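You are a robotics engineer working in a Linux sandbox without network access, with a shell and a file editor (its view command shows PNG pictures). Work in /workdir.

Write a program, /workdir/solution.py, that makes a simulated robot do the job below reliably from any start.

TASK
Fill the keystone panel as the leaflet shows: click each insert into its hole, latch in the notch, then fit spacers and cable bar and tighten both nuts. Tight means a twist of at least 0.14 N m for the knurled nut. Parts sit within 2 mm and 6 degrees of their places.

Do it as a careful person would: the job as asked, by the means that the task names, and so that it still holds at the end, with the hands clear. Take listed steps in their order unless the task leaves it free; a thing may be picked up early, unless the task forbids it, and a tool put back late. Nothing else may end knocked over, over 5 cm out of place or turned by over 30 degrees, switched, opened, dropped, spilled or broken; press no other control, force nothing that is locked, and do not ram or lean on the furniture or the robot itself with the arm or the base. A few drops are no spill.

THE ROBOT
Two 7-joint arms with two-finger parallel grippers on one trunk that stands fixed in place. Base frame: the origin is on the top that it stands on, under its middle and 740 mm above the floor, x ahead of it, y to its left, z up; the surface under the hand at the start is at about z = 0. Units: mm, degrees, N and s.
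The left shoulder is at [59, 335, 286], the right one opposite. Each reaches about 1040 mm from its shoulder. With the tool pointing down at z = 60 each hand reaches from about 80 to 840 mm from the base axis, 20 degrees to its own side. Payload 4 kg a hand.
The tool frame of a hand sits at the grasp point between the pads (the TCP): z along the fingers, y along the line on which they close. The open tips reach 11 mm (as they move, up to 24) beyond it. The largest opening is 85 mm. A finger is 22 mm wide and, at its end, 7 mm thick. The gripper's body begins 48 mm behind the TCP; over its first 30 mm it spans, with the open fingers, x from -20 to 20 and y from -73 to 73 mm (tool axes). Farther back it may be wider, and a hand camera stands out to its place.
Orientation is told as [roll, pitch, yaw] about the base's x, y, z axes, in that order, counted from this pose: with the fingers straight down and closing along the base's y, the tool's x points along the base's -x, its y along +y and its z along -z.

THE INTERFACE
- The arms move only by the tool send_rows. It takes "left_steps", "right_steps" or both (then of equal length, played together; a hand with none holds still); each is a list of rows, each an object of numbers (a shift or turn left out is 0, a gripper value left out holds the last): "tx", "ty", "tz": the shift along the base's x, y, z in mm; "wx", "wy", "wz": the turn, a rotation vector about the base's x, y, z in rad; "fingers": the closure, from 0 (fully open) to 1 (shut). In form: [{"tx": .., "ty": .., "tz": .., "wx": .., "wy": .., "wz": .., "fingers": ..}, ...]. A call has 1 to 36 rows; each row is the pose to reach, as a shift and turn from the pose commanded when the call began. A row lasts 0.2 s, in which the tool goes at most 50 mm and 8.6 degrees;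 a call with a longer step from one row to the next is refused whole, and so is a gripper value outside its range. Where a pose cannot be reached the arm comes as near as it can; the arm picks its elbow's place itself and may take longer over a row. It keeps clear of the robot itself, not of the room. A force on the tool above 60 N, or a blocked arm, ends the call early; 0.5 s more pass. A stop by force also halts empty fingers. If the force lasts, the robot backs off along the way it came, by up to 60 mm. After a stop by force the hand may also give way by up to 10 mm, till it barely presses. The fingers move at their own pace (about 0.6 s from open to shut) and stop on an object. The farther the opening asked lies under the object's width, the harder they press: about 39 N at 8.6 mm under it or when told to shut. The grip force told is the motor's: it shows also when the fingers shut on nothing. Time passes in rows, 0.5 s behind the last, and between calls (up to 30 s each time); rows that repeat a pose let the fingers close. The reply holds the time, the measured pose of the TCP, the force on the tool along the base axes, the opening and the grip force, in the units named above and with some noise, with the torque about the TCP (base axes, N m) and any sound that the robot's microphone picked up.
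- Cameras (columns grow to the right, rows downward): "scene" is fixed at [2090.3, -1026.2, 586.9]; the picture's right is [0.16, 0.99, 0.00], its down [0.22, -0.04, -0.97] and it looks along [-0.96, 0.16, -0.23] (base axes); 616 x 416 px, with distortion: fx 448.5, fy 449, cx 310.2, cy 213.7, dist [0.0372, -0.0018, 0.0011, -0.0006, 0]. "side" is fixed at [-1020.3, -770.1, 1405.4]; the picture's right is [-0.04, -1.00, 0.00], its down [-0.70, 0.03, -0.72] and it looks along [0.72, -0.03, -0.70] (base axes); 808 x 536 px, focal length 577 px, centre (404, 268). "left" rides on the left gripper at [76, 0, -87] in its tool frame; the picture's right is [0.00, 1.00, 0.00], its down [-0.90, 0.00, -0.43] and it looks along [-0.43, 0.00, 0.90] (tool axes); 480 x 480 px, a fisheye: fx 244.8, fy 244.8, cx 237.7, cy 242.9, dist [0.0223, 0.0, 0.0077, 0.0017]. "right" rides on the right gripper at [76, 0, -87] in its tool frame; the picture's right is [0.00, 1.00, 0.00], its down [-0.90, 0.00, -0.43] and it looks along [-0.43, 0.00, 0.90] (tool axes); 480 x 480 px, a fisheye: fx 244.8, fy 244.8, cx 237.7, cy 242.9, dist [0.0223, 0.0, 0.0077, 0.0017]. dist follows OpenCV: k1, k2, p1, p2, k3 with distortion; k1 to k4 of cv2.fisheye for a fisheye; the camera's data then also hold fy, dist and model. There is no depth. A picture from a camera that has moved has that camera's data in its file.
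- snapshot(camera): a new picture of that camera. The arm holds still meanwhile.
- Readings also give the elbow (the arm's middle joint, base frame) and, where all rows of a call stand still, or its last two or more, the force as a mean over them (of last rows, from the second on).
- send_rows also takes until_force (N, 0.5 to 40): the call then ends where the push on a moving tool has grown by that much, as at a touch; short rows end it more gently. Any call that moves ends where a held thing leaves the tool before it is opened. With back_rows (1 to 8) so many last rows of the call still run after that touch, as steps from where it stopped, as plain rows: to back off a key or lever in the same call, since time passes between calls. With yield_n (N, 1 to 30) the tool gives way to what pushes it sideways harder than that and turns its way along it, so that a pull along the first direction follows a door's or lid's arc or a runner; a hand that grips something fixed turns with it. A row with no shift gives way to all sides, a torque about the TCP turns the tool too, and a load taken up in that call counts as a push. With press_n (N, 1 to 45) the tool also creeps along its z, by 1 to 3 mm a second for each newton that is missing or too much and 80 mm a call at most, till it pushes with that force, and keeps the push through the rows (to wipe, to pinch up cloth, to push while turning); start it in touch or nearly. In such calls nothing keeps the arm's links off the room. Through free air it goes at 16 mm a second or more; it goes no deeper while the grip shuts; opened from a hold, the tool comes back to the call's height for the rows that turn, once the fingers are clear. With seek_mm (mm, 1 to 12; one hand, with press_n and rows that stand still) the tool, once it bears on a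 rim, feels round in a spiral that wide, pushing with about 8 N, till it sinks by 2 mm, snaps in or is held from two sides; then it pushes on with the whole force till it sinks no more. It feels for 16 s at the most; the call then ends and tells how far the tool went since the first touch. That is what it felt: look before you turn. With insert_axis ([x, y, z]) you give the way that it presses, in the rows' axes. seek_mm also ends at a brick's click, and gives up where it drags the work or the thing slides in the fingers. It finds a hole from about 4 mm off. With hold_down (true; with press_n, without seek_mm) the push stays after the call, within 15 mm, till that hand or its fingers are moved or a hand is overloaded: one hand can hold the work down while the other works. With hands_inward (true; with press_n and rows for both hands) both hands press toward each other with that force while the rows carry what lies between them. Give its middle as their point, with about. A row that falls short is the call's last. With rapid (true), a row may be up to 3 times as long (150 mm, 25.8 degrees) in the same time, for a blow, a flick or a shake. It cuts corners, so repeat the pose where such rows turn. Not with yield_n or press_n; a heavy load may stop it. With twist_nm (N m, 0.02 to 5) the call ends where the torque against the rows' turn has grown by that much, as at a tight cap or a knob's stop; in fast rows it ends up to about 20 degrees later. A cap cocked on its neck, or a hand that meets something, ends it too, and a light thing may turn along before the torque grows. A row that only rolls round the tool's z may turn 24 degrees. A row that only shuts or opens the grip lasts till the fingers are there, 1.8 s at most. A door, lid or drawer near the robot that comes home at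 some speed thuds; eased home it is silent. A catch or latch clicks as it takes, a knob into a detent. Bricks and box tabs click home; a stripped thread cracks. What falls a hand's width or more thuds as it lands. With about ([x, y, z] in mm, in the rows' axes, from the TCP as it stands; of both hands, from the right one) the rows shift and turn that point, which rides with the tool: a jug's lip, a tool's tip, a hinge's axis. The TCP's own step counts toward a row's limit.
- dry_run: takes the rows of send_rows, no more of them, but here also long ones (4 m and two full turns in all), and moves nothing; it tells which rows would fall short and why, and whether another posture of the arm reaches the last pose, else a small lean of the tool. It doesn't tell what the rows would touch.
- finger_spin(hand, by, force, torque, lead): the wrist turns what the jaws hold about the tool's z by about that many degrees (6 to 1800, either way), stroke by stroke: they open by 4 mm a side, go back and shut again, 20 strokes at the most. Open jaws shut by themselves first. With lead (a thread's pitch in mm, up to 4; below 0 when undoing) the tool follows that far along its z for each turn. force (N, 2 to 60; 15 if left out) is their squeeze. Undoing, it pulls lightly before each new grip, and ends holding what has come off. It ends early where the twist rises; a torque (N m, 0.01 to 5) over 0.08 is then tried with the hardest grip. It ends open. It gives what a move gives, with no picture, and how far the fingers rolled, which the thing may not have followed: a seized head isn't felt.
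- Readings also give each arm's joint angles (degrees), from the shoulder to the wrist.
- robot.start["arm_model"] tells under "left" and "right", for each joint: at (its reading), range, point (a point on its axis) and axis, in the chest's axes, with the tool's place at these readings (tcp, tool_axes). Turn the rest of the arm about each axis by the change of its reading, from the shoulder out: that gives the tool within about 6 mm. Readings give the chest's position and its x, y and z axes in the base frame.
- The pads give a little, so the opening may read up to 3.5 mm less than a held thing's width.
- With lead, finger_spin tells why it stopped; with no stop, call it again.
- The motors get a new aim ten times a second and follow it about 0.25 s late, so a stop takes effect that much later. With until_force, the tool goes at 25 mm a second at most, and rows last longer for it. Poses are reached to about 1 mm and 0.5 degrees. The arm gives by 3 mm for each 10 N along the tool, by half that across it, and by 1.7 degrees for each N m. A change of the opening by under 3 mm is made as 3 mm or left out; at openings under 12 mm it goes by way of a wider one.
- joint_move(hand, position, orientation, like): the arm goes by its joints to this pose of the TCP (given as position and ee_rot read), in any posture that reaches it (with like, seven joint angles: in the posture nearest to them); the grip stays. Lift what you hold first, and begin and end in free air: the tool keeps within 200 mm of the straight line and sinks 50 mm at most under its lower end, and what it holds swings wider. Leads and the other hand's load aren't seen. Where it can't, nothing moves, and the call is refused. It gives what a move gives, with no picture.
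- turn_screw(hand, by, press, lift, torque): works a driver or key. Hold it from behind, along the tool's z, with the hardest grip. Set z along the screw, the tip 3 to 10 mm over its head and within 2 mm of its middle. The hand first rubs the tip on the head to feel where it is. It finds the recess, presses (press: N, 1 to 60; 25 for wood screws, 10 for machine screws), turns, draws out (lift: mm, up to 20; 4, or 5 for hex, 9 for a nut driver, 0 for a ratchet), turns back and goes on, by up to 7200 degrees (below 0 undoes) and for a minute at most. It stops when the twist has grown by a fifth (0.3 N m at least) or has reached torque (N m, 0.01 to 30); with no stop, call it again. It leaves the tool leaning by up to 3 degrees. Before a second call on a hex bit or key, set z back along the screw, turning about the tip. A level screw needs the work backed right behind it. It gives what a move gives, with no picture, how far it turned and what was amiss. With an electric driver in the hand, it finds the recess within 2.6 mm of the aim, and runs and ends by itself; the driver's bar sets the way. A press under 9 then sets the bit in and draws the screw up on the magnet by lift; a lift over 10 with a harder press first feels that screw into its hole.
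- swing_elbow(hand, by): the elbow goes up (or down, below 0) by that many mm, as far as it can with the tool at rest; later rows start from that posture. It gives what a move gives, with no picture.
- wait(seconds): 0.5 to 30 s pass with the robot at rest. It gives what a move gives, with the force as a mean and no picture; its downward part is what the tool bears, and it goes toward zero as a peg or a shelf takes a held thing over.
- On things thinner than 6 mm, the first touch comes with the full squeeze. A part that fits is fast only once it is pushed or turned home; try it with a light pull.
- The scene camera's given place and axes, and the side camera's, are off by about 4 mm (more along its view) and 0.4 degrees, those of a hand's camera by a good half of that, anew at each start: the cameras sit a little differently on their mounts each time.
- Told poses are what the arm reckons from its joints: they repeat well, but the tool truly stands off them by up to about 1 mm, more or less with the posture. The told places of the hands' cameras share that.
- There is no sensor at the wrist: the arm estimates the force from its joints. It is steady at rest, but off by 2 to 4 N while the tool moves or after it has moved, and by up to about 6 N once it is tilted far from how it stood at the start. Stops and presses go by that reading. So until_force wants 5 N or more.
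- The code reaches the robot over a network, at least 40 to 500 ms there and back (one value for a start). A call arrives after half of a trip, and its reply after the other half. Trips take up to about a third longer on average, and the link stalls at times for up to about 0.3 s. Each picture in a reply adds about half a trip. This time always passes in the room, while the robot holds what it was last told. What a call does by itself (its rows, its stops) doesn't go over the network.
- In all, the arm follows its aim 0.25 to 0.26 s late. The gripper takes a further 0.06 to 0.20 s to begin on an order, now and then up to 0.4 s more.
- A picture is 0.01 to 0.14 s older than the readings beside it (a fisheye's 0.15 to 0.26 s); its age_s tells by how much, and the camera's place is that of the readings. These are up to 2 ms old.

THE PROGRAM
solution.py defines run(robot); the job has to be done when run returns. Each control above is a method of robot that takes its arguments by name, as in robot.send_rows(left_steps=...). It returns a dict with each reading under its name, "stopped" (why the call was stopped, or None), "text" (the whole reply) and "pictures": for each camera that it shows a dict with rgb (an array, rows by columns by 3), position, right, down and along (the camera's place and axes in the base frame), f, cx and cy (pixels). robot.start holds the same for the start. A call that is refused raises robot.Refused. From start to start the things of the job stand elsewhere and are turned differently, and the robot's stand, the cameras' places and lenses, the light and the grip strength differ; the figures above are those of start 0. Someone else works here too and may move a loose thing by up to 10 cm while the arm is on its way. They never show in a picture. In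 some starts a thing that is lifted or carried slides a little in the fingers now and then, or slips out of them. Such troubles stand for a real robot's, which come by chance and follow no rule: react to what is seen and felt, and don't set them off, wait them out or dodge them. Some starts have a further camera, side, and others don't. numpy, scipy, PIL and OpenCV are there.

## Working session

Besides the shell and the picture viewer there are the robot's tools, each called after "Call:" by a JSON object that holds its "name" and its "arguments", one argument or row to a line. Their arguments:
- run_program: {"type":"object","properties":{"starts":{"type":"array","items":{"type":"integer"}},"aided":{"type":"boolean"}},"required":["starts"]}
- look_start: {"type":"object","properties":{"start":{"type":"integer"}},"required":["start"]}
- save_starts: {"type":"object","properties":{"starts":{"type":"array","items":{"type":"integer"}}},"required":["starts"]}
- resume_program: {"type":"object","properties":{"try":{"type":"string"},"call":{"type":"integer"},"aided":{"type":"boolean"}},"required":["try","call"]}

Start 0 reads:
clock: 0.0
left_position: [500.8, 209.5, 260.7]
left_ee_rot: [-0.1, 0.1, 0.2]
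left_ft_force: [0.0, -0.1, 0.0]
left_torque: [0.01, 0.02, 0.0]
left_finger_gap: 85.2
left_grasp_force: 0.1
left_joint angles: [-8.2, 26.7, -35.7, 85.9, 15.9, 72.6, 150.4]
left_elbow: [243.0, 363.0, 662.9]
right_position: [474.0, -266.9, 254.5]
right_ee_rot: [0.0, 0.0, -0.3]
right_ft_force: [0.0, 0.0, 0.0]
right_torque: [0.0, 0.01, 0.0]
right_finger_gap: 85.2
right_grasp_force: 0.1
right_joint angles: [-28.1, 27.0, -54.2, 93.8, 22.8, 71.1, 149.1]
right_elbow: [221.1, -425.0, 662.9]
chest position: [-0.0, 0.1, 285.7]
chest axes: [[1.0, 0.0, 0.0], [0.0, 1.0, 0.0], [0.0, 0.0, 1.0]]
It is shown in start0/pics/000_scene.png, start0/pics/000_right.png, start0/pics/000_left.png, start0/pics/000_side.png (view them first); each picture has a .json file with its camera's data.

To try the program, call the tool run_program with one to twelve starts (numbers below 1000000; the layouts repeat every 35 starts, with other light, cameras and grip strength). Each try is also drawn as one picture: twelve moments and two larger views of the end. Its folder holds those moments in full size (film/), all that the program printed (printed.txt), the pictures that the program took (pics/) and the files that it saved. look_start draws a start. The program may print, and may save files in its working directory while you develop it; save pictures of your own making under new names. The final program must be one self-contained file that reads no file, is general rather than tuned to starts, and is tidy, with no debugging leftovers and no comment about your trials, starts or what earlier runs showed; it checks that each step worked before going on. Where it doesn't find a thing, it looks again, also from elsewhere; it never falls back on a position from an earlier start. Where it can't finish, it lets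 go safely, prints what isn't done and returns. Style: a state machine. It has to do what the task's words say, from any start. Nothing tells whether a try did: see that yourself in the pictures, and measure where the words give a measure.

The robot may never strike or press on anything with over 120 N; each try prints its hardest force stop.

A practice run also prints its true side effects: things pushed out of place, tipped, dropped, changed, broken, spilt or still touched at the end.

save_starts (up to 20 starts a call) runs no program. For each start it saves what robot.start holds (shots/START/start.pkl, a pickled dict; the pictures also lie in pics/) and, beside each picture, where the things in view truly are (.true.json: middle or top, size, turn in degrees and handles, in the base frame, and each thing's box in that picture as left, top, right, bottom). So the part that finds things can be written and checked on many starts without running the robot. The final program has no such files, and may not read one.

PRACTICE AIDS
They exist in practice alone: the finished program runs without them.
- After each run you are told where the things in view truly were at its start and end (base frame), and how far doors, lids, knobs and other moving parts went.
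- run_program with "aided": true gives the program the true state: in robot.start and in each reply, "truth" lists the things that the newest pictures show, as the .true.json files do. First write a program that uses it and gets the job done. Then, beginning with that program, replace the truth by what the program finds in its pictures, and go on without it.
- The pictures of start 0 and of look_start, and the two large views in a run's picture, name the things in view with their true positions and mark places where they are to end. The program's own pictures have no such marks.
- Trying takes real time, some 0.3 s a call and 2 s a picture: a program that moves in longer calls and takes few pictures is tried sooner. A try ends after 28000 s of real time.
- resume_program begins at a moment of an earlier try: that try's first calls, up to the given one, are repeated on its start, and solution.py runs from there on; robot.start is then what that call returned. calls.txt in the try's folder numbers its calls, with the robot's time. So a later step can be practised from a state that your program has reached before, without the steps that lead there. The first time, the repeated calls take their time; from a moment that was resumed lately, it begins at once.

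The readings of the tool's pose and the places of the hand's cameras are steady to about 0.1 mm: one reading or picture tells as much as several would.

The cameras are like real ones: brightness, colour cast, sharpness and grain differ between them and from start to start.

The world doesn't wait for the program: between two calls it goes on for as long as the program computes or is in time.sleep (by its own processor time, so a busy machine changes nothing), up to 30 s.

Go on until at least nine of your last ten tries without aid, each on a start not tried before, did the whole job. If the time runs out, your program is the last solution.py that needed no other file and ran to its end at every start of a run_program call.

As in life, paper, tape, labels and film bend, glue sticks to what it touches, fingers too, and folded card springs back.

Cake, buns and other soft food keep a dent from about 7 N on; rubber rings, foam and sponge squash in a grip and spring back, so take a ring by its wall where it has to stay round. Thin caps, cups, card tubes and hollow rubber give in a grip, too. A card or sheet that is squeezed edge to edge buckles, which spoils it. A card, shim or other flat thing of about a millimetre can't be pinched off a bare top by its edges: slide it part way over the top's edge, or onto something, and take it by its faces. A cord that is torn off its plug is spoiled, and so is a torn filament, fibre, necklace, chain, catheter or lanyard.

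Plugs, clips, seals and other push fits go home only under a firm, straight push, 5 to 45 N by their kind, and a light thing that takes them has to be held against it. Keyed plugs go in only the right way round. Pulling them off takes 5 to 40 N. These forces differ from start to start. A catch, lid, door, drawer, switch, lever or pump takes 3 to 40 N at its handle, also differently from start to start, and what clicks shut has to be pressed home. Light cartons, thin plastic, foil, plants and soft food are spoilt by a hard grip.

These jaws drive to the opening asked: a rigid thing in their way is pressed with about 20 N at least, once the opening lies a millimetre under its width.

```bash
cd /workdir; ls -laR . | head -60; cat start0/pics/*.json; nproc; free -g; python3 -c "import cv2, scipy, numpy; print(cv2.__version__, scipy.__version__, numpy.__version__)"; python3 --version
```

```text
.:
total 16
drwxr-xr-x  4 agent agent 4096 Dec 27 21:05 .
drwxr-xr-x 22 root  root  4096 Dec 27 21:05 ..
drwxr-xr-x  2 agent agent 4096 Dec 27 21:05 pics
drwxr-xr-x  3 agent agent 4096 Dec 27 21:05 start0

./pics:
total 8
drwxr-xr-x 2 agent agent 4096 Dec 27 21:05 .
drwxr-xr-x 4 agent agent 4096 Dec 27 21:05 ..

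./start0:
total 12
drwxr-xr-x 3 agent agent 4096 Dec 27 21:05 .
drwxr-xr-x 4 agent agent 4096 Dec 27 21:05 ..
drwxr-xr-x 2 agent agent 4096 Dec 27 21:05 pics

./start0/pics:
total 1880
drwxr-xr-x 2 agent agent   4096 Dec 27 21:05 .
drwxr-xr-x 3 agent agent   4096 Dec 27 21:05 ..
-rw-r--r-- 1 agent agent    263 Jan  1  1970 000_left.json
-rw-r--r-- 1 agent agent 360798 Jan  1  1970 000_left.png
-rw-r--r-- 1 agent agent    262 Jan  1  1970 000_right.json
-rw-r--r-- 1 agent agent 338634 Jan  1  1970 000_right.png
-rw-r--r-- 1 agent agent    274 Jan  1  1970 000_scene.json
-rw-r--r-- 1 agent agent 385687 Jan  1  1970 000_scene.png
-rw-r--r-- 1 agent agent    199 Jan  1  1970 000_side.json
-rw-r--r-- 1 agent agent 805555 Jan  1  1970 000_side.png
{"position": [424.8, 209.7, 348.4], "right": [-0.0031, 1.0, 0.0006], "down": [0.9026, 0.0025, 0.4303], "along": [0.4303, 0.0019, -0.9026], "f": 244.8, "cx": 237.7, "cy": 242.9, "fy": 244.8, "dist": [0.0223, 0.0, 0.0077, 0.0017], "model": "fisheye", "age_s": 0.21}{"position": [398.7, -267.2, 342.1], "right": [0.0044, 1.0, 0.002], "down": [0.9016, -0.0049, 0.4324], "along": [0.4324, -0.0, -0.9017], "f": 244.8, "cx": 237.7, "cy": 242.9, "fy": 244.8, "dist": [0.0223, 0.0, 0.0077, 0.0017], "model": "fisheye", "age_s": 0.195}{"position": [2090.3, -1026.2, 586.9], "right": [0.16, 0.9871, 0.0], "down": [0.2226, -0.0361, -0.9742], "along": [-0.9617, 0.1559, -0.2255], "f": 448.5, "cx": 310.2, "cy": 213.7, "fy": 449.0, "dist": [0.0372, -0.0018, 0.0011, -0.0006, 0], "model": "radial", "age_s": 0.117}{"position": [-1020.3, -770.1, 1405.4], "right": [-0.0414, -0.9991, 0.0], "down": [-0.697, 0.0289, -0.7165], "along": [0.7159, -0.0297, -0.6976], "f": 576.6, "cx": 404.0, "cy": 268.0, "age_s": 0.072}2
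               total        used        free      shared  buff/cache   available
Mem:               3           0           3           0           0           3
Swap:              0           0           0
4.12.0 1.16.1 2.3.5
Python 3.13.15
```

View /workdir/start0/pics/000_scene.png

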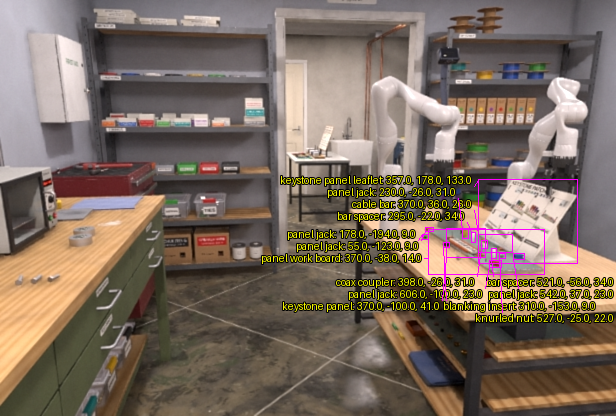

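View /workdir/start0/pics/000_right.png

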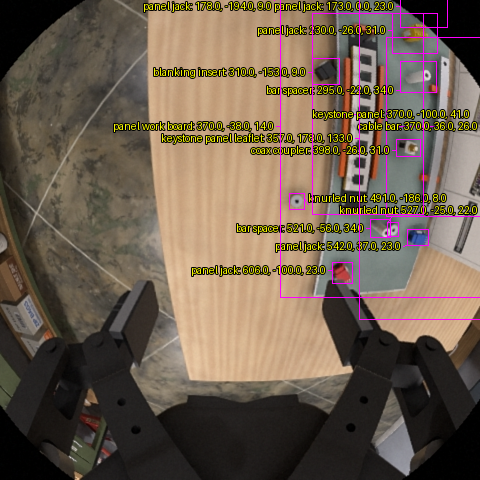

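View /workdir/start0/pics/000_left.png

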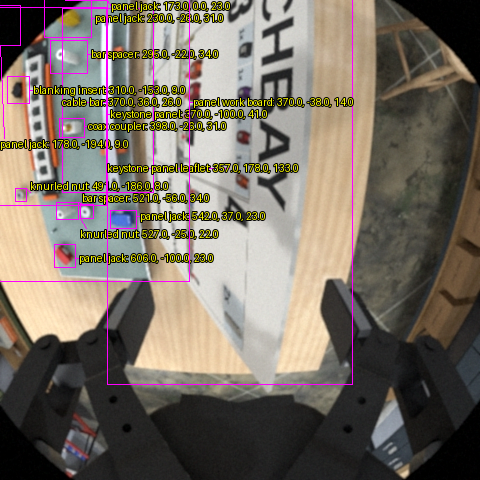

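View /workdir/start0/pics/000_side.png

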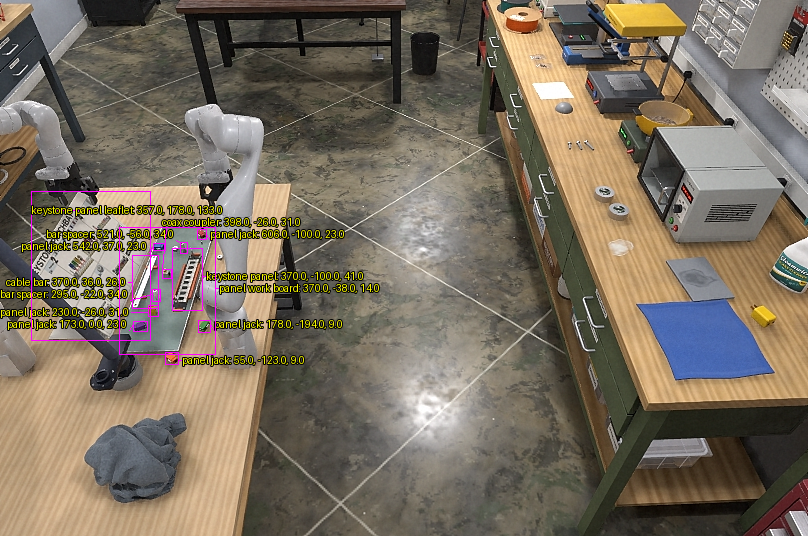

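Call:
{"name": "save_starts", "arguments": {
  "starts": [0,1,2,3,4,5,6,7,8,9,10,11,12,13,14,15,16,17,18,19]
}}

```text
shots/0: start.pkl, pics/000_scene.true.json, pics/000_right.true.json, pics/000_left.true.json, pics/000_side.true.json
shots/1: start.pkl, pics/000_scene.true.json, pics/000_right.true.json, pics/000_left.true.json, pics/000_side.true.json
shots/2: start.pkl, pics/000_scene.true.json, pics/000_right.true.json, pics/000_left.true.json, pics/000_side.true.json
shots/3: start.pkl, pics/000_scene.true.json, pics/000_right.true.json, pics/000_left.true.json, pics/000_side.true.json
shots/4: start.pkl, pics/000_scene.true.json, pics/000_right.true.json, pics/000_left.true.json, pics/000_side.true.json
shots/5: start.pkl, pics/000_scene.true.json, pics/000_right.true.json, pics/000_left.true.json, pics/000_side.true.json
shots/6: start.pkl, pics/000_scene.true.json, pics/000_right.true.json, pics/000_left.true.json, pics/000_side.true.json
shots/7: start.pkl, pics/000_scene.true.json, pics/000_right.true.json, pics/000_left.true.json, pics/000_side.true.json
shots/8: start.pkl, pics/000_scene.true.json, pics/000_right.true.json, pics/000_left.true.json, pics/000_side.true.json
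shots/9: start.pkl, pics/000_scene.true.json, pics/000_right.true.json, pics/000_left.true.json, pics/000_side.true.json
shots/10: start.pkl, pics/000_scene.true.json, pics/000_right.true.json, pics/000_left.true.json, pics/000_side.true.json
shots/11: start.pkl, pics/000_scene.true.json, pics/000_right.true.json, pics/000_left.true.json, pics/000_side.true.json
shots/12: start.pkl, pics/000_scene.true.json, pics/000_right.true.json, pics/000_left.true.json, pics/000_side.true.json
shots/13: start.pkl, pics/000_scene.true.json, pics/000_right.true.json, pics/000_left.true.json, pics/000_side.true.json
shots/14: start.pkl, pics/000_scene.true.json, pics/000_right.true.json, pics/000_left.true.json, pics/000_side.true.json
shots/15: start.pkl, pics/000_scene.true.json, pics/000_right.true.json, pics/000_left.true.json, pics/000_side.true.json
shots/16: start.pkl, pics/000_scene.true.json, pics/000_right.true.json, pics/000_left.true.json, pics/000_side.true.json
shots/17: start.pkl, pics/000_scene.true.json, pics/000_right.true.json, pics/000_left.true.json, pics/000_side.true.json
shots/18: start.pkl, pics/000_scene.true.json, pics/000_right.true.json, pics/000_left.true.json, pics/000_side.true.json
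shots/19: start.pkl, pics/000_scene.true.json, pics/000_right.true.json, pics/000_left.true.json, pics/000_side.true.json
```

Call:
{"name": "save_starts", "arguments": {
  "starts": [20,21,22,23,24,25,26,27,28,29,30,31,32,33,34]
}}

```text
shots/20: start.pkl, pics/000_scene.true.json, pics/000_right.true.json, pics/000_left.true.json, pics/000_side.true.json
shots/21: start.pkl, pics/000_scene.true.json, pics/000_right.true.json, pics/000_left.true.json, pics/000_side.true.json
shots/22: start.pkl, pics/000_scene.true.json, pics/000_right.true.json, pics/000_left.true.json, pics/000_side.true.json
shots/23: start.pkl, pics/000_scene.true.json, pics/000_right.true.json, pics/000_left.true.json, pics/000_side.true.json
shots/24: start.pkl, pics/000_scene.true.json, pics/000_right.true.json, pics/000_left.true.json, pics/000_side.true.json
shots/25: start.pkl, pics/000_scene.true.json, pics/000_right.true.json, pics/000_left.true.json, pics/000_side.true.json
shots/26: start.pkl, pics/000_scene.true.json, pics/000_right.true.json, pics/000_left.true.json, pics/000_side.true.json
shots/27: start.pkl, pics/000_scene.true.json, pics/000_right.true.json, pics/000_left.true.json, pics/000_side.true.json
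shots/28: start.pkl, pics/000_scene.true.json, pics/000_right.true.json, pics/000_left.true.json, pics/000_side.true.json
shots/29: start.pkl, pics/000_scene.true.json, pics/000_right.true.json, pics/000_left.true.json, pics/000_side.true.json
shots/30: start.pkl, pics/000_scene.true.json, pics/000_right.true.json, pics/000_left.true.json, pics/000_side.true.json
shots/31: start.pkl, pics/000_scene.true.json, pics/000_right.true.json, pics/000_left.true.json, pics/000_side.true.json
shots/32: start.pkl, pics/000_scene.true.json, pics/000_right.true.json, pics/000_left.true.json, pics/000_side.true.json
shots/33: start.pkl, pics/000_scene.true.json, pics/000_right.true.json, pics/000_left.true.json, pics/000_side.true.json
shots/34: start.pkl, pics/000_scene.true.json, pics/000_right.true.json, pics/000_left.true.json, pics/000_side.true.json
```

```bash
cd /workdir; ls shots/0 shots/0/pics; cat shots/0/pics/000_side.true.json; echo; python3 -c "
import pickle
s=pickle.load(open('shots/0/start.pkl','rb'))
for k,v in s.items():
    if k=='pictures':
        for c,p in v.items(): print(c,{a:(b if a!='rgb' else b.shape) for a,b in p.items()})
    else: print(k,':',v)
"
```

```text
shots/0:
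pics
start.pkl

shots/0/pics:
000_left.json
000_left.png
000_left.true.json
000_right.json
000_right.png
000_right.true.json
000_scene.json
000_scene.png
000_scene.true.json
000_side.json
000_side.png
000_side.true.json
{"time_s": 0.0, "things": [{"name": "bar spacer", "centre": [295.0, -22.0, 34.0], "size": [14.0, 14.0, 40.0], "yaw": 97.0, "tilt": 0, "foot_top_z": [14.0, 54.0], "box": [152, 289, 160, 301]}, {"name": "bar spacer", "centre": [521.0, -56.0, 34.0], "size": [14.0, 14.0, 40.0], "yaw": -178.0, "tilt": 0, "foot_top_z": [14.0, 54.0], "box": [180, 242, 187, 253]}, {"name": "cable bar", "centre": [370.0, 36.0, 26.0], "size": [244.0, 16.0, 6.0], "yaw": 0.0, "tilt": 0, "foot_top_z": [23.0, 29.0], "box": [132, 255, 158, 308]}, {"name": "panel jack", "centre": [542.0, 37.0, 23.0], "size": [17.0, 21.0, 34.0], "yaw": -103.0, "tilt": 90, "foot_top_z": [14.0, 31.0], "box": [153, 243, 165, 250]}, {"name": "panel jack", "centre": [178.0, -194.0, 9.0], "size": [17.0, 21.0, 34.0], "yaw": -28.0, "tilt": 90, "foot_top_z": [0.0, 17.0], "box": [198, 320, 210, 332]}, {"name": "panel jack", "centre": [230.0, -26.0, 31.0], "size": [17.0, 21.0, 34.0], "yaw": 12.0, "tilt": 0, "foot_top_z": [14.0, 48.0], "box": [148, 305, 158, 316]}, {"name": "coax coupler", "centre": [398.0, -26.0, 31.0], "size": [17.0, 21.0, 34.0], "yaw": -5.0, "tilt": 0, "foot_top_z": [14.0, 48.0], "box": [162, 269, 171, 278]}, {"name": "panel jack", "centre": [55.0, -123.0, 9.0], "size": [17.0, 21.0, 34.0], "yaw": -136.0, "tilt": 90, "foot_top_z": [0.0, 17.0], "box": [165, 352, 178, 364]}, {"name": "panel jack", "centre": [606.0, -100.0, 23.0], "size": [17.0, 21.0, 34.0], "yaw": -150.0, "tilt": 90, "foot_top_z": [14.0, 31.0], "box": [197, 229, 206, 239]}, {"name": "panel jack", "centre": [173.0, 0.0, 23.0], "size":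 [17.0, 21.0, 34.0], "yaw": 107.0, "tilt": 90, "foot_top_z": [14.0, 31.0], "box": [133, 321, 147, 331]}, {"name": "blanking insert", "centre": [310.0, -153.0, 9.0], "size": [17.0, 21.0, 22.0], "yaw": -54.0, "tilt": 90, "foot_top_z": [0.0, 17.0]}, {"name": "knurled nut", "centre": [491.0, -186.0, 8.0], "size": [20.0, 20.0, 15.0], "yaw": 101.0, "tilt": 0, "foot_top_z": [0.0, 15.0]}, {"name": "knurled nut", "centre": [527.0, -25.0, 22.0], "size": [20.0, 20.0, 15.0], "yaw": 179.0, "tilt": 0, "foot_top_z": [14.0, 29.0]}, {"name": "keystone panel leaflet", "centre": [357.0, 178.0, 133.0], "size": [420.0, 193.0, 265.0], "yaw": -1.0, "tilt": 0, "foot_top_z": [0.0, 265.0], "box": [31, 191, 150, 340]}, {"name": "keystone panel", "centre": [370.0, -100.0, 41.0], "size": [254.0, 44.0, 54.0], "yaw": 0.0, "tilt": 0, "foot_top_z": [14.0, 68.0], "box": [172, 248, 202, 310]}, {"name": "panel work board", "centre": [370.0, -38.0, 14.0], "size": [580.0, 200.0, 28.0], "yaw": 0.0, "tilt": 0, "foot_top_z": [0.0, 28.0], "box": [119, 227, 215, 354]}]}
stopped : None
text : clock: 0.0
left_position: [500.8, 209.5, 260.7]
left_ee_rot: [-0.1, 0.1, 0.2]
left_ft_force: [0.0, -0.1, 0.0]
left_torque: [0.01, 0.02, 0.0]
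left_finger_gap: 85.2
left_grasp_force: 0.1
left_joint angles: [-8.2, 26.7, -35.7, 85.9, 15.9, 72.6, 150.4]
left_elbow: [243.0, 363.0, 662.9]
right_position: [474.0, -266.9, 254.5]
right_ee_rot: [0.0, 0.0, -0.3]
right_ft_force: [0.0, 0.0, 0.0]
right_torque: [0.0, 0.01, 0.0]
right_finger_gap: 85.2
right_grasp_force: 0.1
right_joint angles: [-28.1, 27.0, -54.2, 93.8, 22.8, 71.1, 149.1]
right_elbow: [221.1, -425.0, 662.9]
chest position: [-0.0, 0.1, 285.7]
chest axes: [[1.0, 0.0, 0.0], [0.0, 1.0, 0.0], [0.0, 0.0, 1.0]]
clock : 0.0
left_position : [500.8, 209.5, 260.7]
left_ee_rot : [-0.1, 0.1, 0.2]
left_ft_force : [0.0, -0.1, 0.0]
left_torque : [0.01, 0.02, 0.0]
left_finger_gap : 85.2
left_grasp_force : 0.1
left_joint angles : [-8.2, 26.7, -35.7, 85.9, 15.9, 72.6, 150.4]
left_elbow : [243.0, 363.0, 662.9]
right_position : [474.0, -266.9, 254.5]
right_ee_rot : [0.0, 0.0, -0.3]
right_ft_force : [0.0, 0.0, 0.0]
right_torque : [0.0, 0.01, 0.0]
right_finger_gap : 85.2
right_grasp_force : 0.1
right_joint angles : [-28.1, 27.0, -54.2, 93.8, 22.8, 71.1, 149.1]
right_elbow : [221.1, -425.0, 662.9]
chest position : [-0.0, 0.1, 285.7]
chest axes : [[1.0, 0.0, 0.0], [0.0, 1.0, 0.0], [0.0, 0.0, 1.0]]
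scene {'position': array([ 2090.3, -1026.2,   586.9]), 'right': array([0.16  , 0.9871, 0.    ]), 'down': array([ 0.2226, -0.0361, -0.9742]), 'along': array([-0.9617,  0.1559, -0.2255]), 'f': 448.5, 'cx': 310.2, 'cy': 213.7, 'fy': 449.0, 'dist': array([ 0.0372, -0.0018,  0.0011, -0.0006,  0.    ]), 'model': 'radial', 'age_s': 0.117, 'rgb': (416, 616, 3)}
right {'position': array([ 398.7, -267.2,  342.1]), 'right': array([0.0044, 1.    , 0.002 ]), 'down': array([ 0.9016, -0.0049,  0.4324]), 'along': array([ 0.4324, -0.    , -0.9017]), 'f': 244.8, 'cx': 237.7, 'cy': 242.9, 'fy': 244.8, 'dist': array([0.0223, 0.    , 0.0077, 0.0017]), 'model': 'fisheye', 'age_s': 0.195, 'rgb': (480, 480, 3)}
left {'position': array([424.8, 209.7, 348.4]), 'right': array([-3.1e-03,  1.0e+00,  6.0e-04]), 'down': array([0.9026, 0.0025, 0.4303]), 'along': array([ 0.4303,  0.0019, -0.9026]), 'f': 244.8, 'cx': 237.7, 'cy': 242.9, 'fy': 244.8, 'dist': array([0.0223, 0.    , 0.0077, 0.0017]), 'model': 'fisheye', 'age_s': 0.21, 'rgb': (480, 480, 3)}
side {'position': array([-1020.3,  -770.1,  1405.4]), 'right': array([-0.0414, -0.9991,  0.    ]), 'down': array([-0.697 ,  0.0289, -0.7165]), 'along': array([ 0.7159, -0.0297, -0.6976]), 'f': 576.6, 'cx': 404.0, 'cy': 268.0, 'age_s': 0.072, 'rgb': (536, 808, 3)}
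arm_model : {'left': {'at': [-8.16, 26.73, -35.68, 85.92, 15.86, 72.56, 150.44], 'range': [[-175.0, 175.0], [-126.0, 126.0], [-175.0, 175.0], [2.0, 145.0], [-175.0, 175.0], [-117.0, 117.0], [-175.0, 175.0]], 'point': [[60.0, 330.0, -128.3], [59.2, 335.3, 0.0], [152.0, 355.1, 187.9], [243.1, 362.9, 377.5], [413.7, 259.6, 316.5], [501.6, 209.8, 284.6], [501.2, 209.5, 117.1]], 'axis': [[0.0, 0.0, -1.0], [-0.142, 0.9899, 0.0], [0.4452, 0.0638, 0.8931], [0.4004, 0.878, -0.2624], [0.8306, -0.4687, -0.3009], [0.4909, 0.8712, -0.0019], [-0.002, -0.001, -1.0]], 'slides': [False, False, False, False, False, False, False], 'tcp': [500.9, 209.3, -24.9], 'tool_axes': [[-1.0, -0.0028, 0.002], [-0.0028, 1.0, -0.001], [-0.002, -0.001, -1.0]]}, 'right': {'at': [-28.08, 26.97, -54.19, 93.76, 22.85, 71.1, 149.05], 'range': [[-175.0, 175.0], [-126.0, 126.0], [-175.0, 175.0], [2.0, 145.0], [-175.0, 175.0], [-117.0, 117.0], [-175.0, 175.0]], 'point': [[60.0, -330.0, -128.3], [57.5, -334.7, 0.0], [138.7, -385.3, 187.5], [220.5, -424.7, 377.4], [387.8, -318.6, 312.3], [474.0, -267.3, 278.1], [473.9, -267.0, 110.6]], 'axis': [[0.0, 0.0, 1.0], [0.4707, 0.8823, 0.0], [-0.4002, 0.2135, -0.8912], [-0.3622, 0.8565, 0.3678], [-0.8137, -0.483, 0.3233], [-0.5103, 0.86, 0.0004], [-0.0003, -0.0007, 1.0]], 'slides': [False, False, False, False, False, False, False], 'tcp': [474.0, -266.9, -31.4], 'tool_axes': [[-1.0, 0.0046, -0.0003], [0.0046, 1.0, 0.0007], [0.0003, 0.0007, -1.0]]}}
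```

```bash
cd /workdir; cat > summ.py <<'E'
import json,glob,pickle,sys
for s in range(35):
    th={}
    for f in glob.glob(f'shots/{s}/pics/*.true.json'):
        for t in json.load(open(f))['things']:
            th[(t['name'],tuple(t['centre']))]=t
    st=pickle.load(open(f'shots/{s}/start.pkl','rb'))
    print('==',s,list(st['pictures']),st['left_position'],st['right_position'],st['left_ee_rot'],st['right_ee_rot'],st['chest position'])
    for k in sorted(th):
        t=th[k]
        extra={a:b for a,b in t.items() if a not in('name','centre','size','yaw','tilt','foot_top_z','box')}
        print('   ',t['name'],[int(x) for x in t['centre']],[int(x) for x in t['size']],int(t['yaw']),t['tilt'],extra or '')
E
python3 summ.py > summ.txt; head -190 summ.txt
```

```text
== 0 ['scene', 'right', 'left', 'side'] [500.8, 209.5, 260.7] [474.0, -266.9, 254.5] [-0.1, 0.1, 0.2] [0.0, 0.0, -0.3] [-0.0, 0.1, 285.7]
    bar spacer [295, -22, 34] [14, 14, 40] 97 0 
    bar spacer [521, -56, 34] [14, 14, 40] -178 0 
    blanking insert [310, -153, 9] [17, 21, 22] -54 90 
    cable bar [370, 36, 26] [244, 16, 6] 0 0 
    coax coupler [398, -26, 31] [17, 21, 34] -5 0 
    keystone panel [370, -100, 41] [254, 44, 54] 0 0 
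    keystone panel leaflet [357, 178, 133] [420, 193, 265] -1 0 
    knurled nut [491, -186, 8] [20, 20, 15] 101 0 
    knurled nut [527, -25, 22] [20, 20, 15] 179 0 
    panel jack [55, -123, 9] [17, 21, 34] -136 90 
    panel jack [173, 0, 23] [17, 21, 34] 107 90 
    panel jack [178, -194, 9] [17, 21, 34] -28 90 
    panel jack [230, -26, 31] [17, 21, 34] 12 0 
    panel jack [542, 37, 23] [17, 21, 34] -103 90 
    panel jack [606, -100, 23] [17, 21, 34] -150 90 
    panel work board [370, -38, 14] [580, 200, 28] 0 0 
== 1 ['scene', 'right', 'left', 'side'] [435.7, 146.3, 354.2] [382.1, -256.4, 359.7] [0.0, 0.0, 0.0] [0.0, -0.1, 0.0] [-0.1, 0.2, 285.8]
    bar spacer [593, -161, 6] [14, 14, 40] 180 90 
    bar spacer [792, -85, 20] [14, 14, 40] -179 0 
    blanking insert [303, -206, 9] [17, 21, 22] 54 90 
    cable bar [470, 36, 26] [244, 16, 6] 0 0 
    coax coupler [498, -26, 31] [17, 21, 34] -5 0 
    keystone panel [470, -100, 41] [254, 44, 54] 0 0 
    keystone panel leaflet [473, 188, 133] [420, 193, 265] -2 0 
    knurled nut [703, -170, 8] [20, 20, 15] 73 0 
    knurled nut [790, -13, 8] [20, 20, 15] -179 0 
    panel jack [195, 21, 23] [17, 21, 34] 179 90 
    panel jack [243, 16, 23] [17, 21, 34] 152 90 
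    panel jack [272, -98, 23] [17, 21, 34] 101 90 
    panel jack [330, -26, 31] [17, 21, 34] 12 0 
    panel jack [413, -25, 23] [17, 21, 34] 110 90 
    panel jack [748, 18, 23] [17, 21, 34] -30 90 
    panel work board [470, -38, 14] [580, 200, 28] 0 0 
== 2 ['scene', 'right', 'left', 'side'] [453.3, 77.9, 306.8] [480.0, -255.2, 281.0] [0.0, 0.0, 0.0] [0.0, -0.1, -0.1] [-0.1, 0.1, 285.9]
    bar spacer [383, -172, 20] [14, 14, 40] -6 0 
    bar spacer [755, -130, 34] [14, 14, 40] -53 0 
    blanking insert [125, -103, 9] [17, 21, 22] -129 90 
    cable bar [470, 36, 26] [244, 16, 6] 0 0 
    coax coupler [498, -26, 31] [17, 21, 34] -5 0 
    keystone panel [470, -100, 41] [254, 44, 54] 0 0 
    keystone panel leaflet [470, 193, 133] [420, 193, 265] -1 0 
    knurled nut [647, -12, 22] [20, 20, 15] -130 0 
    knurled nut [771, 24, 8] [20, 20, 15] 77 0 
    panel jack [204, -171, 9] [17, 21, 34] -152 90 
    panel jack [241, 41, 23] [17, 21, 34] -168 90 
    panel jack [316, 30, 23] [17, 21, 34] -120 90 
    panel jack [330, -26, 31] [17, 21, 34] 12 0 
    panel jack [422, -160, 9] [17, 21, 34] 46 90 
    panel jack [694, 32, 23] [17, 21, 34] -110 90 
    panel work board [470, -38, 14] [580, 200, 28] 0 0 
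== 3 ['scene', 'right', 'left', 'side'] [435.0, 148.0, 319.2] [468.8, -275.0, 325.5] [0.0, 0.0, -0.1] [0.0, 0.0, 0.0] [0.1, 0.0, 285.8]
    bar spacer [520, -191, 20] [14, 14, 40] 25 0 
    bar spacer [664, -146, 20] [14, 14, 40] -15 0 
    blanking insert [562, -189, 9] [17, 21, 22] -49 90 
    cable bar [470, 36, 26] [244, 16, 6] 0 0 
    coax coupler [498, -26, 31] [17, 21, 34] -5 0 
    keystone panel [470, -100, 41] [254, 44, 54] 0 0 
    keystone panel leaflet [466, 190, 133] [420, 193, 265] -4 0 
    knurled nut [714, -36, 22] [20, 20, 15] -174 0 
    knurled nut [793, -94, 8] [20, 20, 15] 38 0 
    panel jack [146, -61, 9] [17, 21, 34] 119 90 
    panel jack [207, -166, 9] [17, 21, 34] -43 90 
    panel jack [276, -10, 23] [17, 21, 34] 116 90 
    panel jack [330, -26, 31] [17, 21, 34] 12 0 
    panel jack [678, 31, 23] [17, 21, 34] -59 90 
    panel jack [721, -80, 23] [17, 21, 34] -92 90 
    panel work board [470, -38, 14] [580, 200, 28] 0 0 
== 4 ['scene', 'right', 'left', 'side'] [451.1, 88.7, 270.5] [402.4, -223.3, 277.6] [0.0, 0.0, 0.0] [0.1, 0.0, -0.2] [-0.1, 0.2, 285.7]
    bar spacer [551, -200, 20] [14, 14, 40] 29 0 
    bar spacer [606, -159, 6] [14, 14, 40] -177 90 
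    blanking insert [179, -197, 9] [17, 21, 22] -49 90 
    cable bar [420, 36, 26] [244, 16, 6] 0 0 
    coax coupler [448, -26, 31] [17, 21, 34] -5 0 
    keystone panel [420, -100, 41] [254, 44, 54] 0 0 
    keystone panel leaflet [391, 197, 133] [420, 193, 265] 5 0 
    knurled nut [699, -188, 8] [20, 20, 15] -169 0 
    knurled nut [770, -19, 8] [20, 20, 15] -61 0 
    panel jack [143, -89, 23] [17, 21, 34] 80 90 
    panel jack [197, -149, 17] [17, 21, 34] -90 121 
    panel jack [260, 42, 23] [17, 21, 34] 16 90 
    panel jack [280, -26, 31] [17, 21, 34] 12 0 
    panel jack [630, 10, 23] [17, 21, 34] 92 90 
    panel jack [760, -58, 9] [17, 21, 34] 19 90 
    panel work board [420, -38, 14] [580, 200, 28] 0 0 
== 5 ['scene', 'right', 'left', 'side'] [454.2, 68.6, 283.4] [371.6, -270.9, 349.6] [0.0, 0.0, 0.0] [0.0, -0.1, 0.1] [-0.1, -0.1, 285.7]
    bar spacer [695, -53, 34] [14, 14, 40] 82 0 
    bar spacer [741, 7, 20] [14, 14, 40] -112 0 
    blanking insert [160, -18, 23] [17, 21, 22] 73 90 
    cable bar [420, 36, 26] [244, 16, 6] 0 0 
    coax coupler [448, -26, 31] [17, 21, 34] -5 0 
    keystone panel [420, -100, 41] [254, 44, 54] 0 0 
    keystone panel leaflet [401, 190, 133] [420, 193, 265] -1 0 
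    knurled nut [601, -183, 8] [20, 20, 15] -23 0 
    knurled nut [665, 49, 22] [20, 20, 15] 177 0 
    panel jack [245, 3, 23] [17, 21, 34] 171 90 
    panel jack [280, -26, 31] [17, 21, 34] 12 0 
    panel jack [362, -199, 9] [17, 21, 34] 11 90 
    panel jack [502, -168, 9] [17, 21, 34] -35 90 
    panel jack [643, 7, 23] [17, 21, 34] -22 90 
    panel jack [683, -155, 15] [17, 21, 34] -58 116 
    panel work board [420, -38, 14] [580, 200, 28] 0 0 
== 6 ['scene', 'right', 'left', 'side'] [436.1, 144.7, 269.9] [459.8, -289.3, 316.5] [0.0, 0.0, -0.1] [0.0, 0.0, 0.1] [-0.0, -0.1, 285.9]
    bar spacer [623, 50, 34] [14, 14, 40] -95 0 
    bar spacer [738, 53, 34] [14, 14, 40] -135 0 
    blanking insert [549, -1, 23] [17, 21, 22] 90 90 
    cable bar [470, 36, 26] [244, 16, 6] 0 0 
    coax coupler [498, -26, 31] [17, 21, 34] -5 0 
    keystone panel [470, -100, 41] [254, 44, 54] 0 0 
    keystone panel leaflet [432, 177, 133] [420, 193, 265] -1 0 
    knurled nut [646, -163, 8] [20, 20, 15] 168 0 
    knurled nut [700, -148, 9] [20, 20, 15] -151 46 
    panel jack [127, -111, 9] [17, 21, 34] 35 90 
    panel jack [188, -36, 23] [17, 21, 34] 177 90 
    panel jack [330, -26, 31] [17, 21, 34] 12 0 
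    panel jack [413, -210, 9] [17, 21, 34] -16 90 
    panel jack [675, -1, 23] [17, 21, 34] -114 90 
    panel jack [714, -7, 23] [17, 21, 34] -141 90 
    panel work board [470, -38, 14] [580, 200, 28] 0 0 
== 7 ['scene', 'right', 'left', 'side'] [450.8, 90.8, 286.5] [477.4, -258.2, 251.7] [0.0, 0.0, 0.0] [0.1, 0.0, 0.1] [0.0, 0.0, 285.8]
    bar spacer [449, -10, 34] [14, 14, 40] -110 0 
    bar spacer [719, -13, 20] [14, 14, 40] 96 0 
    blanking insert [63, -12, 11] [17, 21, 22] 150 180 
    cable bar [370, 36, 26] [244, 16, 6] 0 0 
    coax coupler [398, -26, 31] [17, 21, 34] -5 0 
    keystone panel [370, -100, 41] [254, 44, 54] 0 0 
    keystone panel leaflet [370, 170, 133] [420, 193, 265] 0 0 
    knurled nut [641, 5, 22] [20, 20, 15] -153 0 
    knurled nut [714, -75, 8] [20, 20, 15] -70 0 
    panel jack [124, 47, 23] [17, 21, 34] 130 90 
    panel jack [197, 24, 23] [17, 21, 34] -169 90 
    panel jack [213, -162, 9] [17, 21, 34] 135 90 
    panel jack [230, -26, 31] [17, 21, 34] 12 0 
    panel jack [438, -173, 9] [17, 21, 34] -28 90 
    panel jack [484, -16, 23] [17, 21, 34] 0 90 
    panel work board [370, -38, 14] [580, 200, 28] 0 0 
== 8 ['scene', 'right', 'left', 'side'] [439.3, 134.5, 342.9] [484.3, -246.4, 267.6] [0.0, 0.0, -0.1] [0.0, 0.0, -0.1] [0.0, -0.0, 285.9]
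    bar spacer [577, -157, 20] [14, 14, 40] 77 0 
    bar spacer [615, -38, 34] [14, 14, 40] -78 0 
    blanking insert [109, -76, 9] [17, 21, 22] -76 90 
    cable bar [420, 36, 26] [244, 16, 6] 0 0 
    coax coupler [448, -26, 31] [17, 21, 34] -5 0 
    keystone panel [420, -100, 41] [254, 44, 54] 0 0 
    keystone panel leaflet [395, 184, 133] [420, 193, 265] -1 0 
    knurled nut [637, -189, 8] [20, 20, 15] -40 0 
    knurled nut [653, -41, 22] [20, 20, 15] -105 0 
    panel jack [159, 26, 23] [17, 21, 34] -48 90 
    panel jack [181, -163, 10] [17, 21, 34] -148 90 
    panel jack [241, 15, 23] [17, 21, 34] -116 90 
    panel jack [280, -26, 31] [17, 21, 34] 12 0 
    panel jack [483, -157, 9] [17, 21, 34] 4 90 
    panel jack [727, -37, 9] [17, 21, 34] 68 90 
    panel work board [420, -38, 14] [580, 200, 28] 0 0 
== 9 ['scene', 'right', 'left', 'side'] [435.5, 149.3, 310.1] [476.1, -262.3, 267.1] [-0.1, -0.1, 0.3] [0.0, 0.0, 0.0] [-0.1, 0.0, 285.7]
    bar spacer [627, -74, 34] [14, 14, 40] 166 0 
    bar spacer [797, -88, 20] [14, 14, 40] -22 0 
    blanking insert [219, -21, 23] [17, 21, 22] 65 90 
    cable bar [470, 36, 26] [244, 16, 6] 0 0 
    coax coupler [498, -26, 31] [17, 21, 34] -5 0 
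    keystone panel [470, -100, 41] [254, 44, 54] 0 0 
    keystone panel leaflet [436, 178, 133] [420, 193, 265] 0 0 
    knurled nut [646, -149, 8] [20, 20, 15] -74 0 
    knurled nut [789, -49, 8] [20, 20, 15] 33 0 
    panel jack [276, 20, 23] [17, 21, 34] -42 90 
    panel jack [330, -26, 31] [17, 21, 34] 12 0 
    panel jack [416, -191, 9] [17, 21, 34] 41 90 
    panel jack [619, -37, 23] [17, 21, 34] -163 90 
    panel jack [686, -71, 23] [17, 21, 34] -106 90 
    panel jack [724, -12, 23] [17, 21, 34] 70 90 
    panel work board [470, -38, 14] [580, 200, 28] 0 0 
== 10 ['scene', 'right', 'left', 'side'] [450.0, 92.2, 297.4] [498.7, -215.8, 300.4] [0.0, 0.0, 0.0] [0.0, 0.0, 0.0] [-0.2, -0.2, 285.9]
    bar spacer [647, -192, 20] [14, 14, 40] -7 0 
    bar spacer [715, -168, 20] [14, 14, 40] 151 0 
    blanking insert [183, -155, 9] [17, 21, 22] -100 90 
    cable bar [470, 36, 26] [244, 16, 6] 0 0 
    coax coupler [498, -26, 31] [17, 21, 34] -5 0 
    keystone panel [470, -100, 41] [254, 44, 54] 0 0 
    keystone panel leaflet [478, 182, 133] [420, 193, 265] 2 0 
    knurled nut [646, 38, 22] [20, 20, 15] 23 0 
    knurled nut [798, 18, 8] [20, 20, 15] 170 180 
    panel jack [225, -47, 23] [17, 21, 34] 10 90 
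    panel jack [231, -184, 9] [17, 21, 34] -73 90 
    panel jack [295, 23, 23] [17, 21, 34] -152 90 
    panel jack [330, -26, 31] [17, 21, 34] 12 0 
    panel jack [335, -166, 9] [17, 21, 34] 154 90 
    panel jack [806, -42, 9] [17, 21, 34] 39 90 
    panel work board [470, -38, 14] [580, 200, 28] 0 0 
== 11 ['scene', 'right', 'left', 'side'] [443.2, 124.7, 325.4] [486.0, -243.3, 317.6] [0.0, -0.1, -0.1] [0.0, -0.1, 0.0] [-0.1, 0.2, 285.7]
    bar spacer [586, -11, 34] [14, 14, 40] 100 0 
    bar spacer [781, -27, 6] [14, 14, 40] 96 90 
```

```bash
cd /workdir; python3 - <<'E'
import re
L=open('summ.txt').read().split('\n')
# compact
out=[]
cur=None
for l in L:
    if l.startswith('=='):
        if cur: out.append(cur)
        cur=l.split(']')[0].replace("'scene', 'right', 'left'",'')+']'
    elif l.strip():
        if 'work board' in l or 'cable bar' in l or 'coax' in l: continue
        m=re.match(r'\s*([a-z ]+) \[(.*?)\] \[.*?\] (\S+) (\S+)',l)
        n={'bar spacer':'S','blanking insert':'B','keystone panel':'P','keystone panel leaflet':'L','knurled nut':'N','panel jack':'J'}[m.group(1)]
        cur+=f" {n}({m.group(2).replace(' ','')};{m.group(3)},{m.group(4)})"
out.append(cur)
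print('\n'.join(out[11:]))
E
grep -E "work board|cable bar|coax|keystone panel \[" summ.txt | sort | uniq -c
```

```text
      1     cable bar [322, -201, 26] [244, 16, 6] -45 0 
      2     cable bar [370, 36, 26] [244, 16, 6] 0 0 
      1     cable bar [393, -201, 26] [244, 16, 6] -45 0 
      1     cable bar [393, -271, 26] [244, 16, 6] -45 0 
      1     cable bar [393, -272, 26] [244, 16, 6] -45 0 
      4     cable bar [420, 36, 26] [244, 16, 6] 0 0 
     25     cable bar [470, 36, 26] [244, 16, 6] 0 0 
      1     coax coupler [298, -265, 31] [17, 21, 34] -50 0 
      1     coax coupler [369, -265, 31] [17, 21, 34] -50 0 
      2     coax coupler [369, -335, 31] [17, 21, 34] -50 0 
      2     coax coupler [398, -26, 31] [17, 21, 34] -5 0 
      4     coax coupler [448, -26, 31] [17, 21, 34] -5 0 
     25     coax coupler [498, -26, 31] [17, 21, 34] -5 0 
      1     keystone panel [297, -297, 41] [254, 44, 54] -45 0 
      2     keystone panel [297, -368, 41] [254, 44, 54] -45 0 
      2     keystone panel [370, -100, 41] [254, 44, 54] 0 0 
      4     keystone panel [420, -100, 41] [254, 44, 54] 0 0 
     25     keystone panel [470, -100, 41] [254, 44, 54] 0 0 
      1     panel work board [270, -253, 14] [580, 200, 28] -45 0 
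      1     panel work board [341, -253, 14] [580, 200, 28] -45 0 
      2     panel work board [341, -324, 14] [580, 200, 28] -45 0 
      2     panel work board [370, -38, 14] [580, 200, 28] 0 0 
      4     panel work board [420, -38, 14] [580, 200, 28] 0 0 
     25     panel work board [470, -38, 14] [580, 200, 28] 0 0 Traceback (most recent call last):
  File "<stdin>", line 13, in <module>
KeyError: 'label feeder'
```

```bash
cd /workdir; python3 - <<'E'
from PIL import Image
ims=[]
for s in (0,1,2):
    for c in ('right','left'):
        ims.append(Image.open(f'shots/{s}/pics/000_{c}.png').convert('RGB'))
W=Image.new('RGB',(480*3,960))
for i,im in enumerate(ims): W.paste(im,((i//2)*480,(i%2)*480))
W.save('pics/m.png')
im=Image.open('shots/0/pics/000_scene.png').crop((400,150,616,300)).resize((1296,900),Image.LANCZOS); im.save('pics/m2.png')
E
```

```text
(no output)
```

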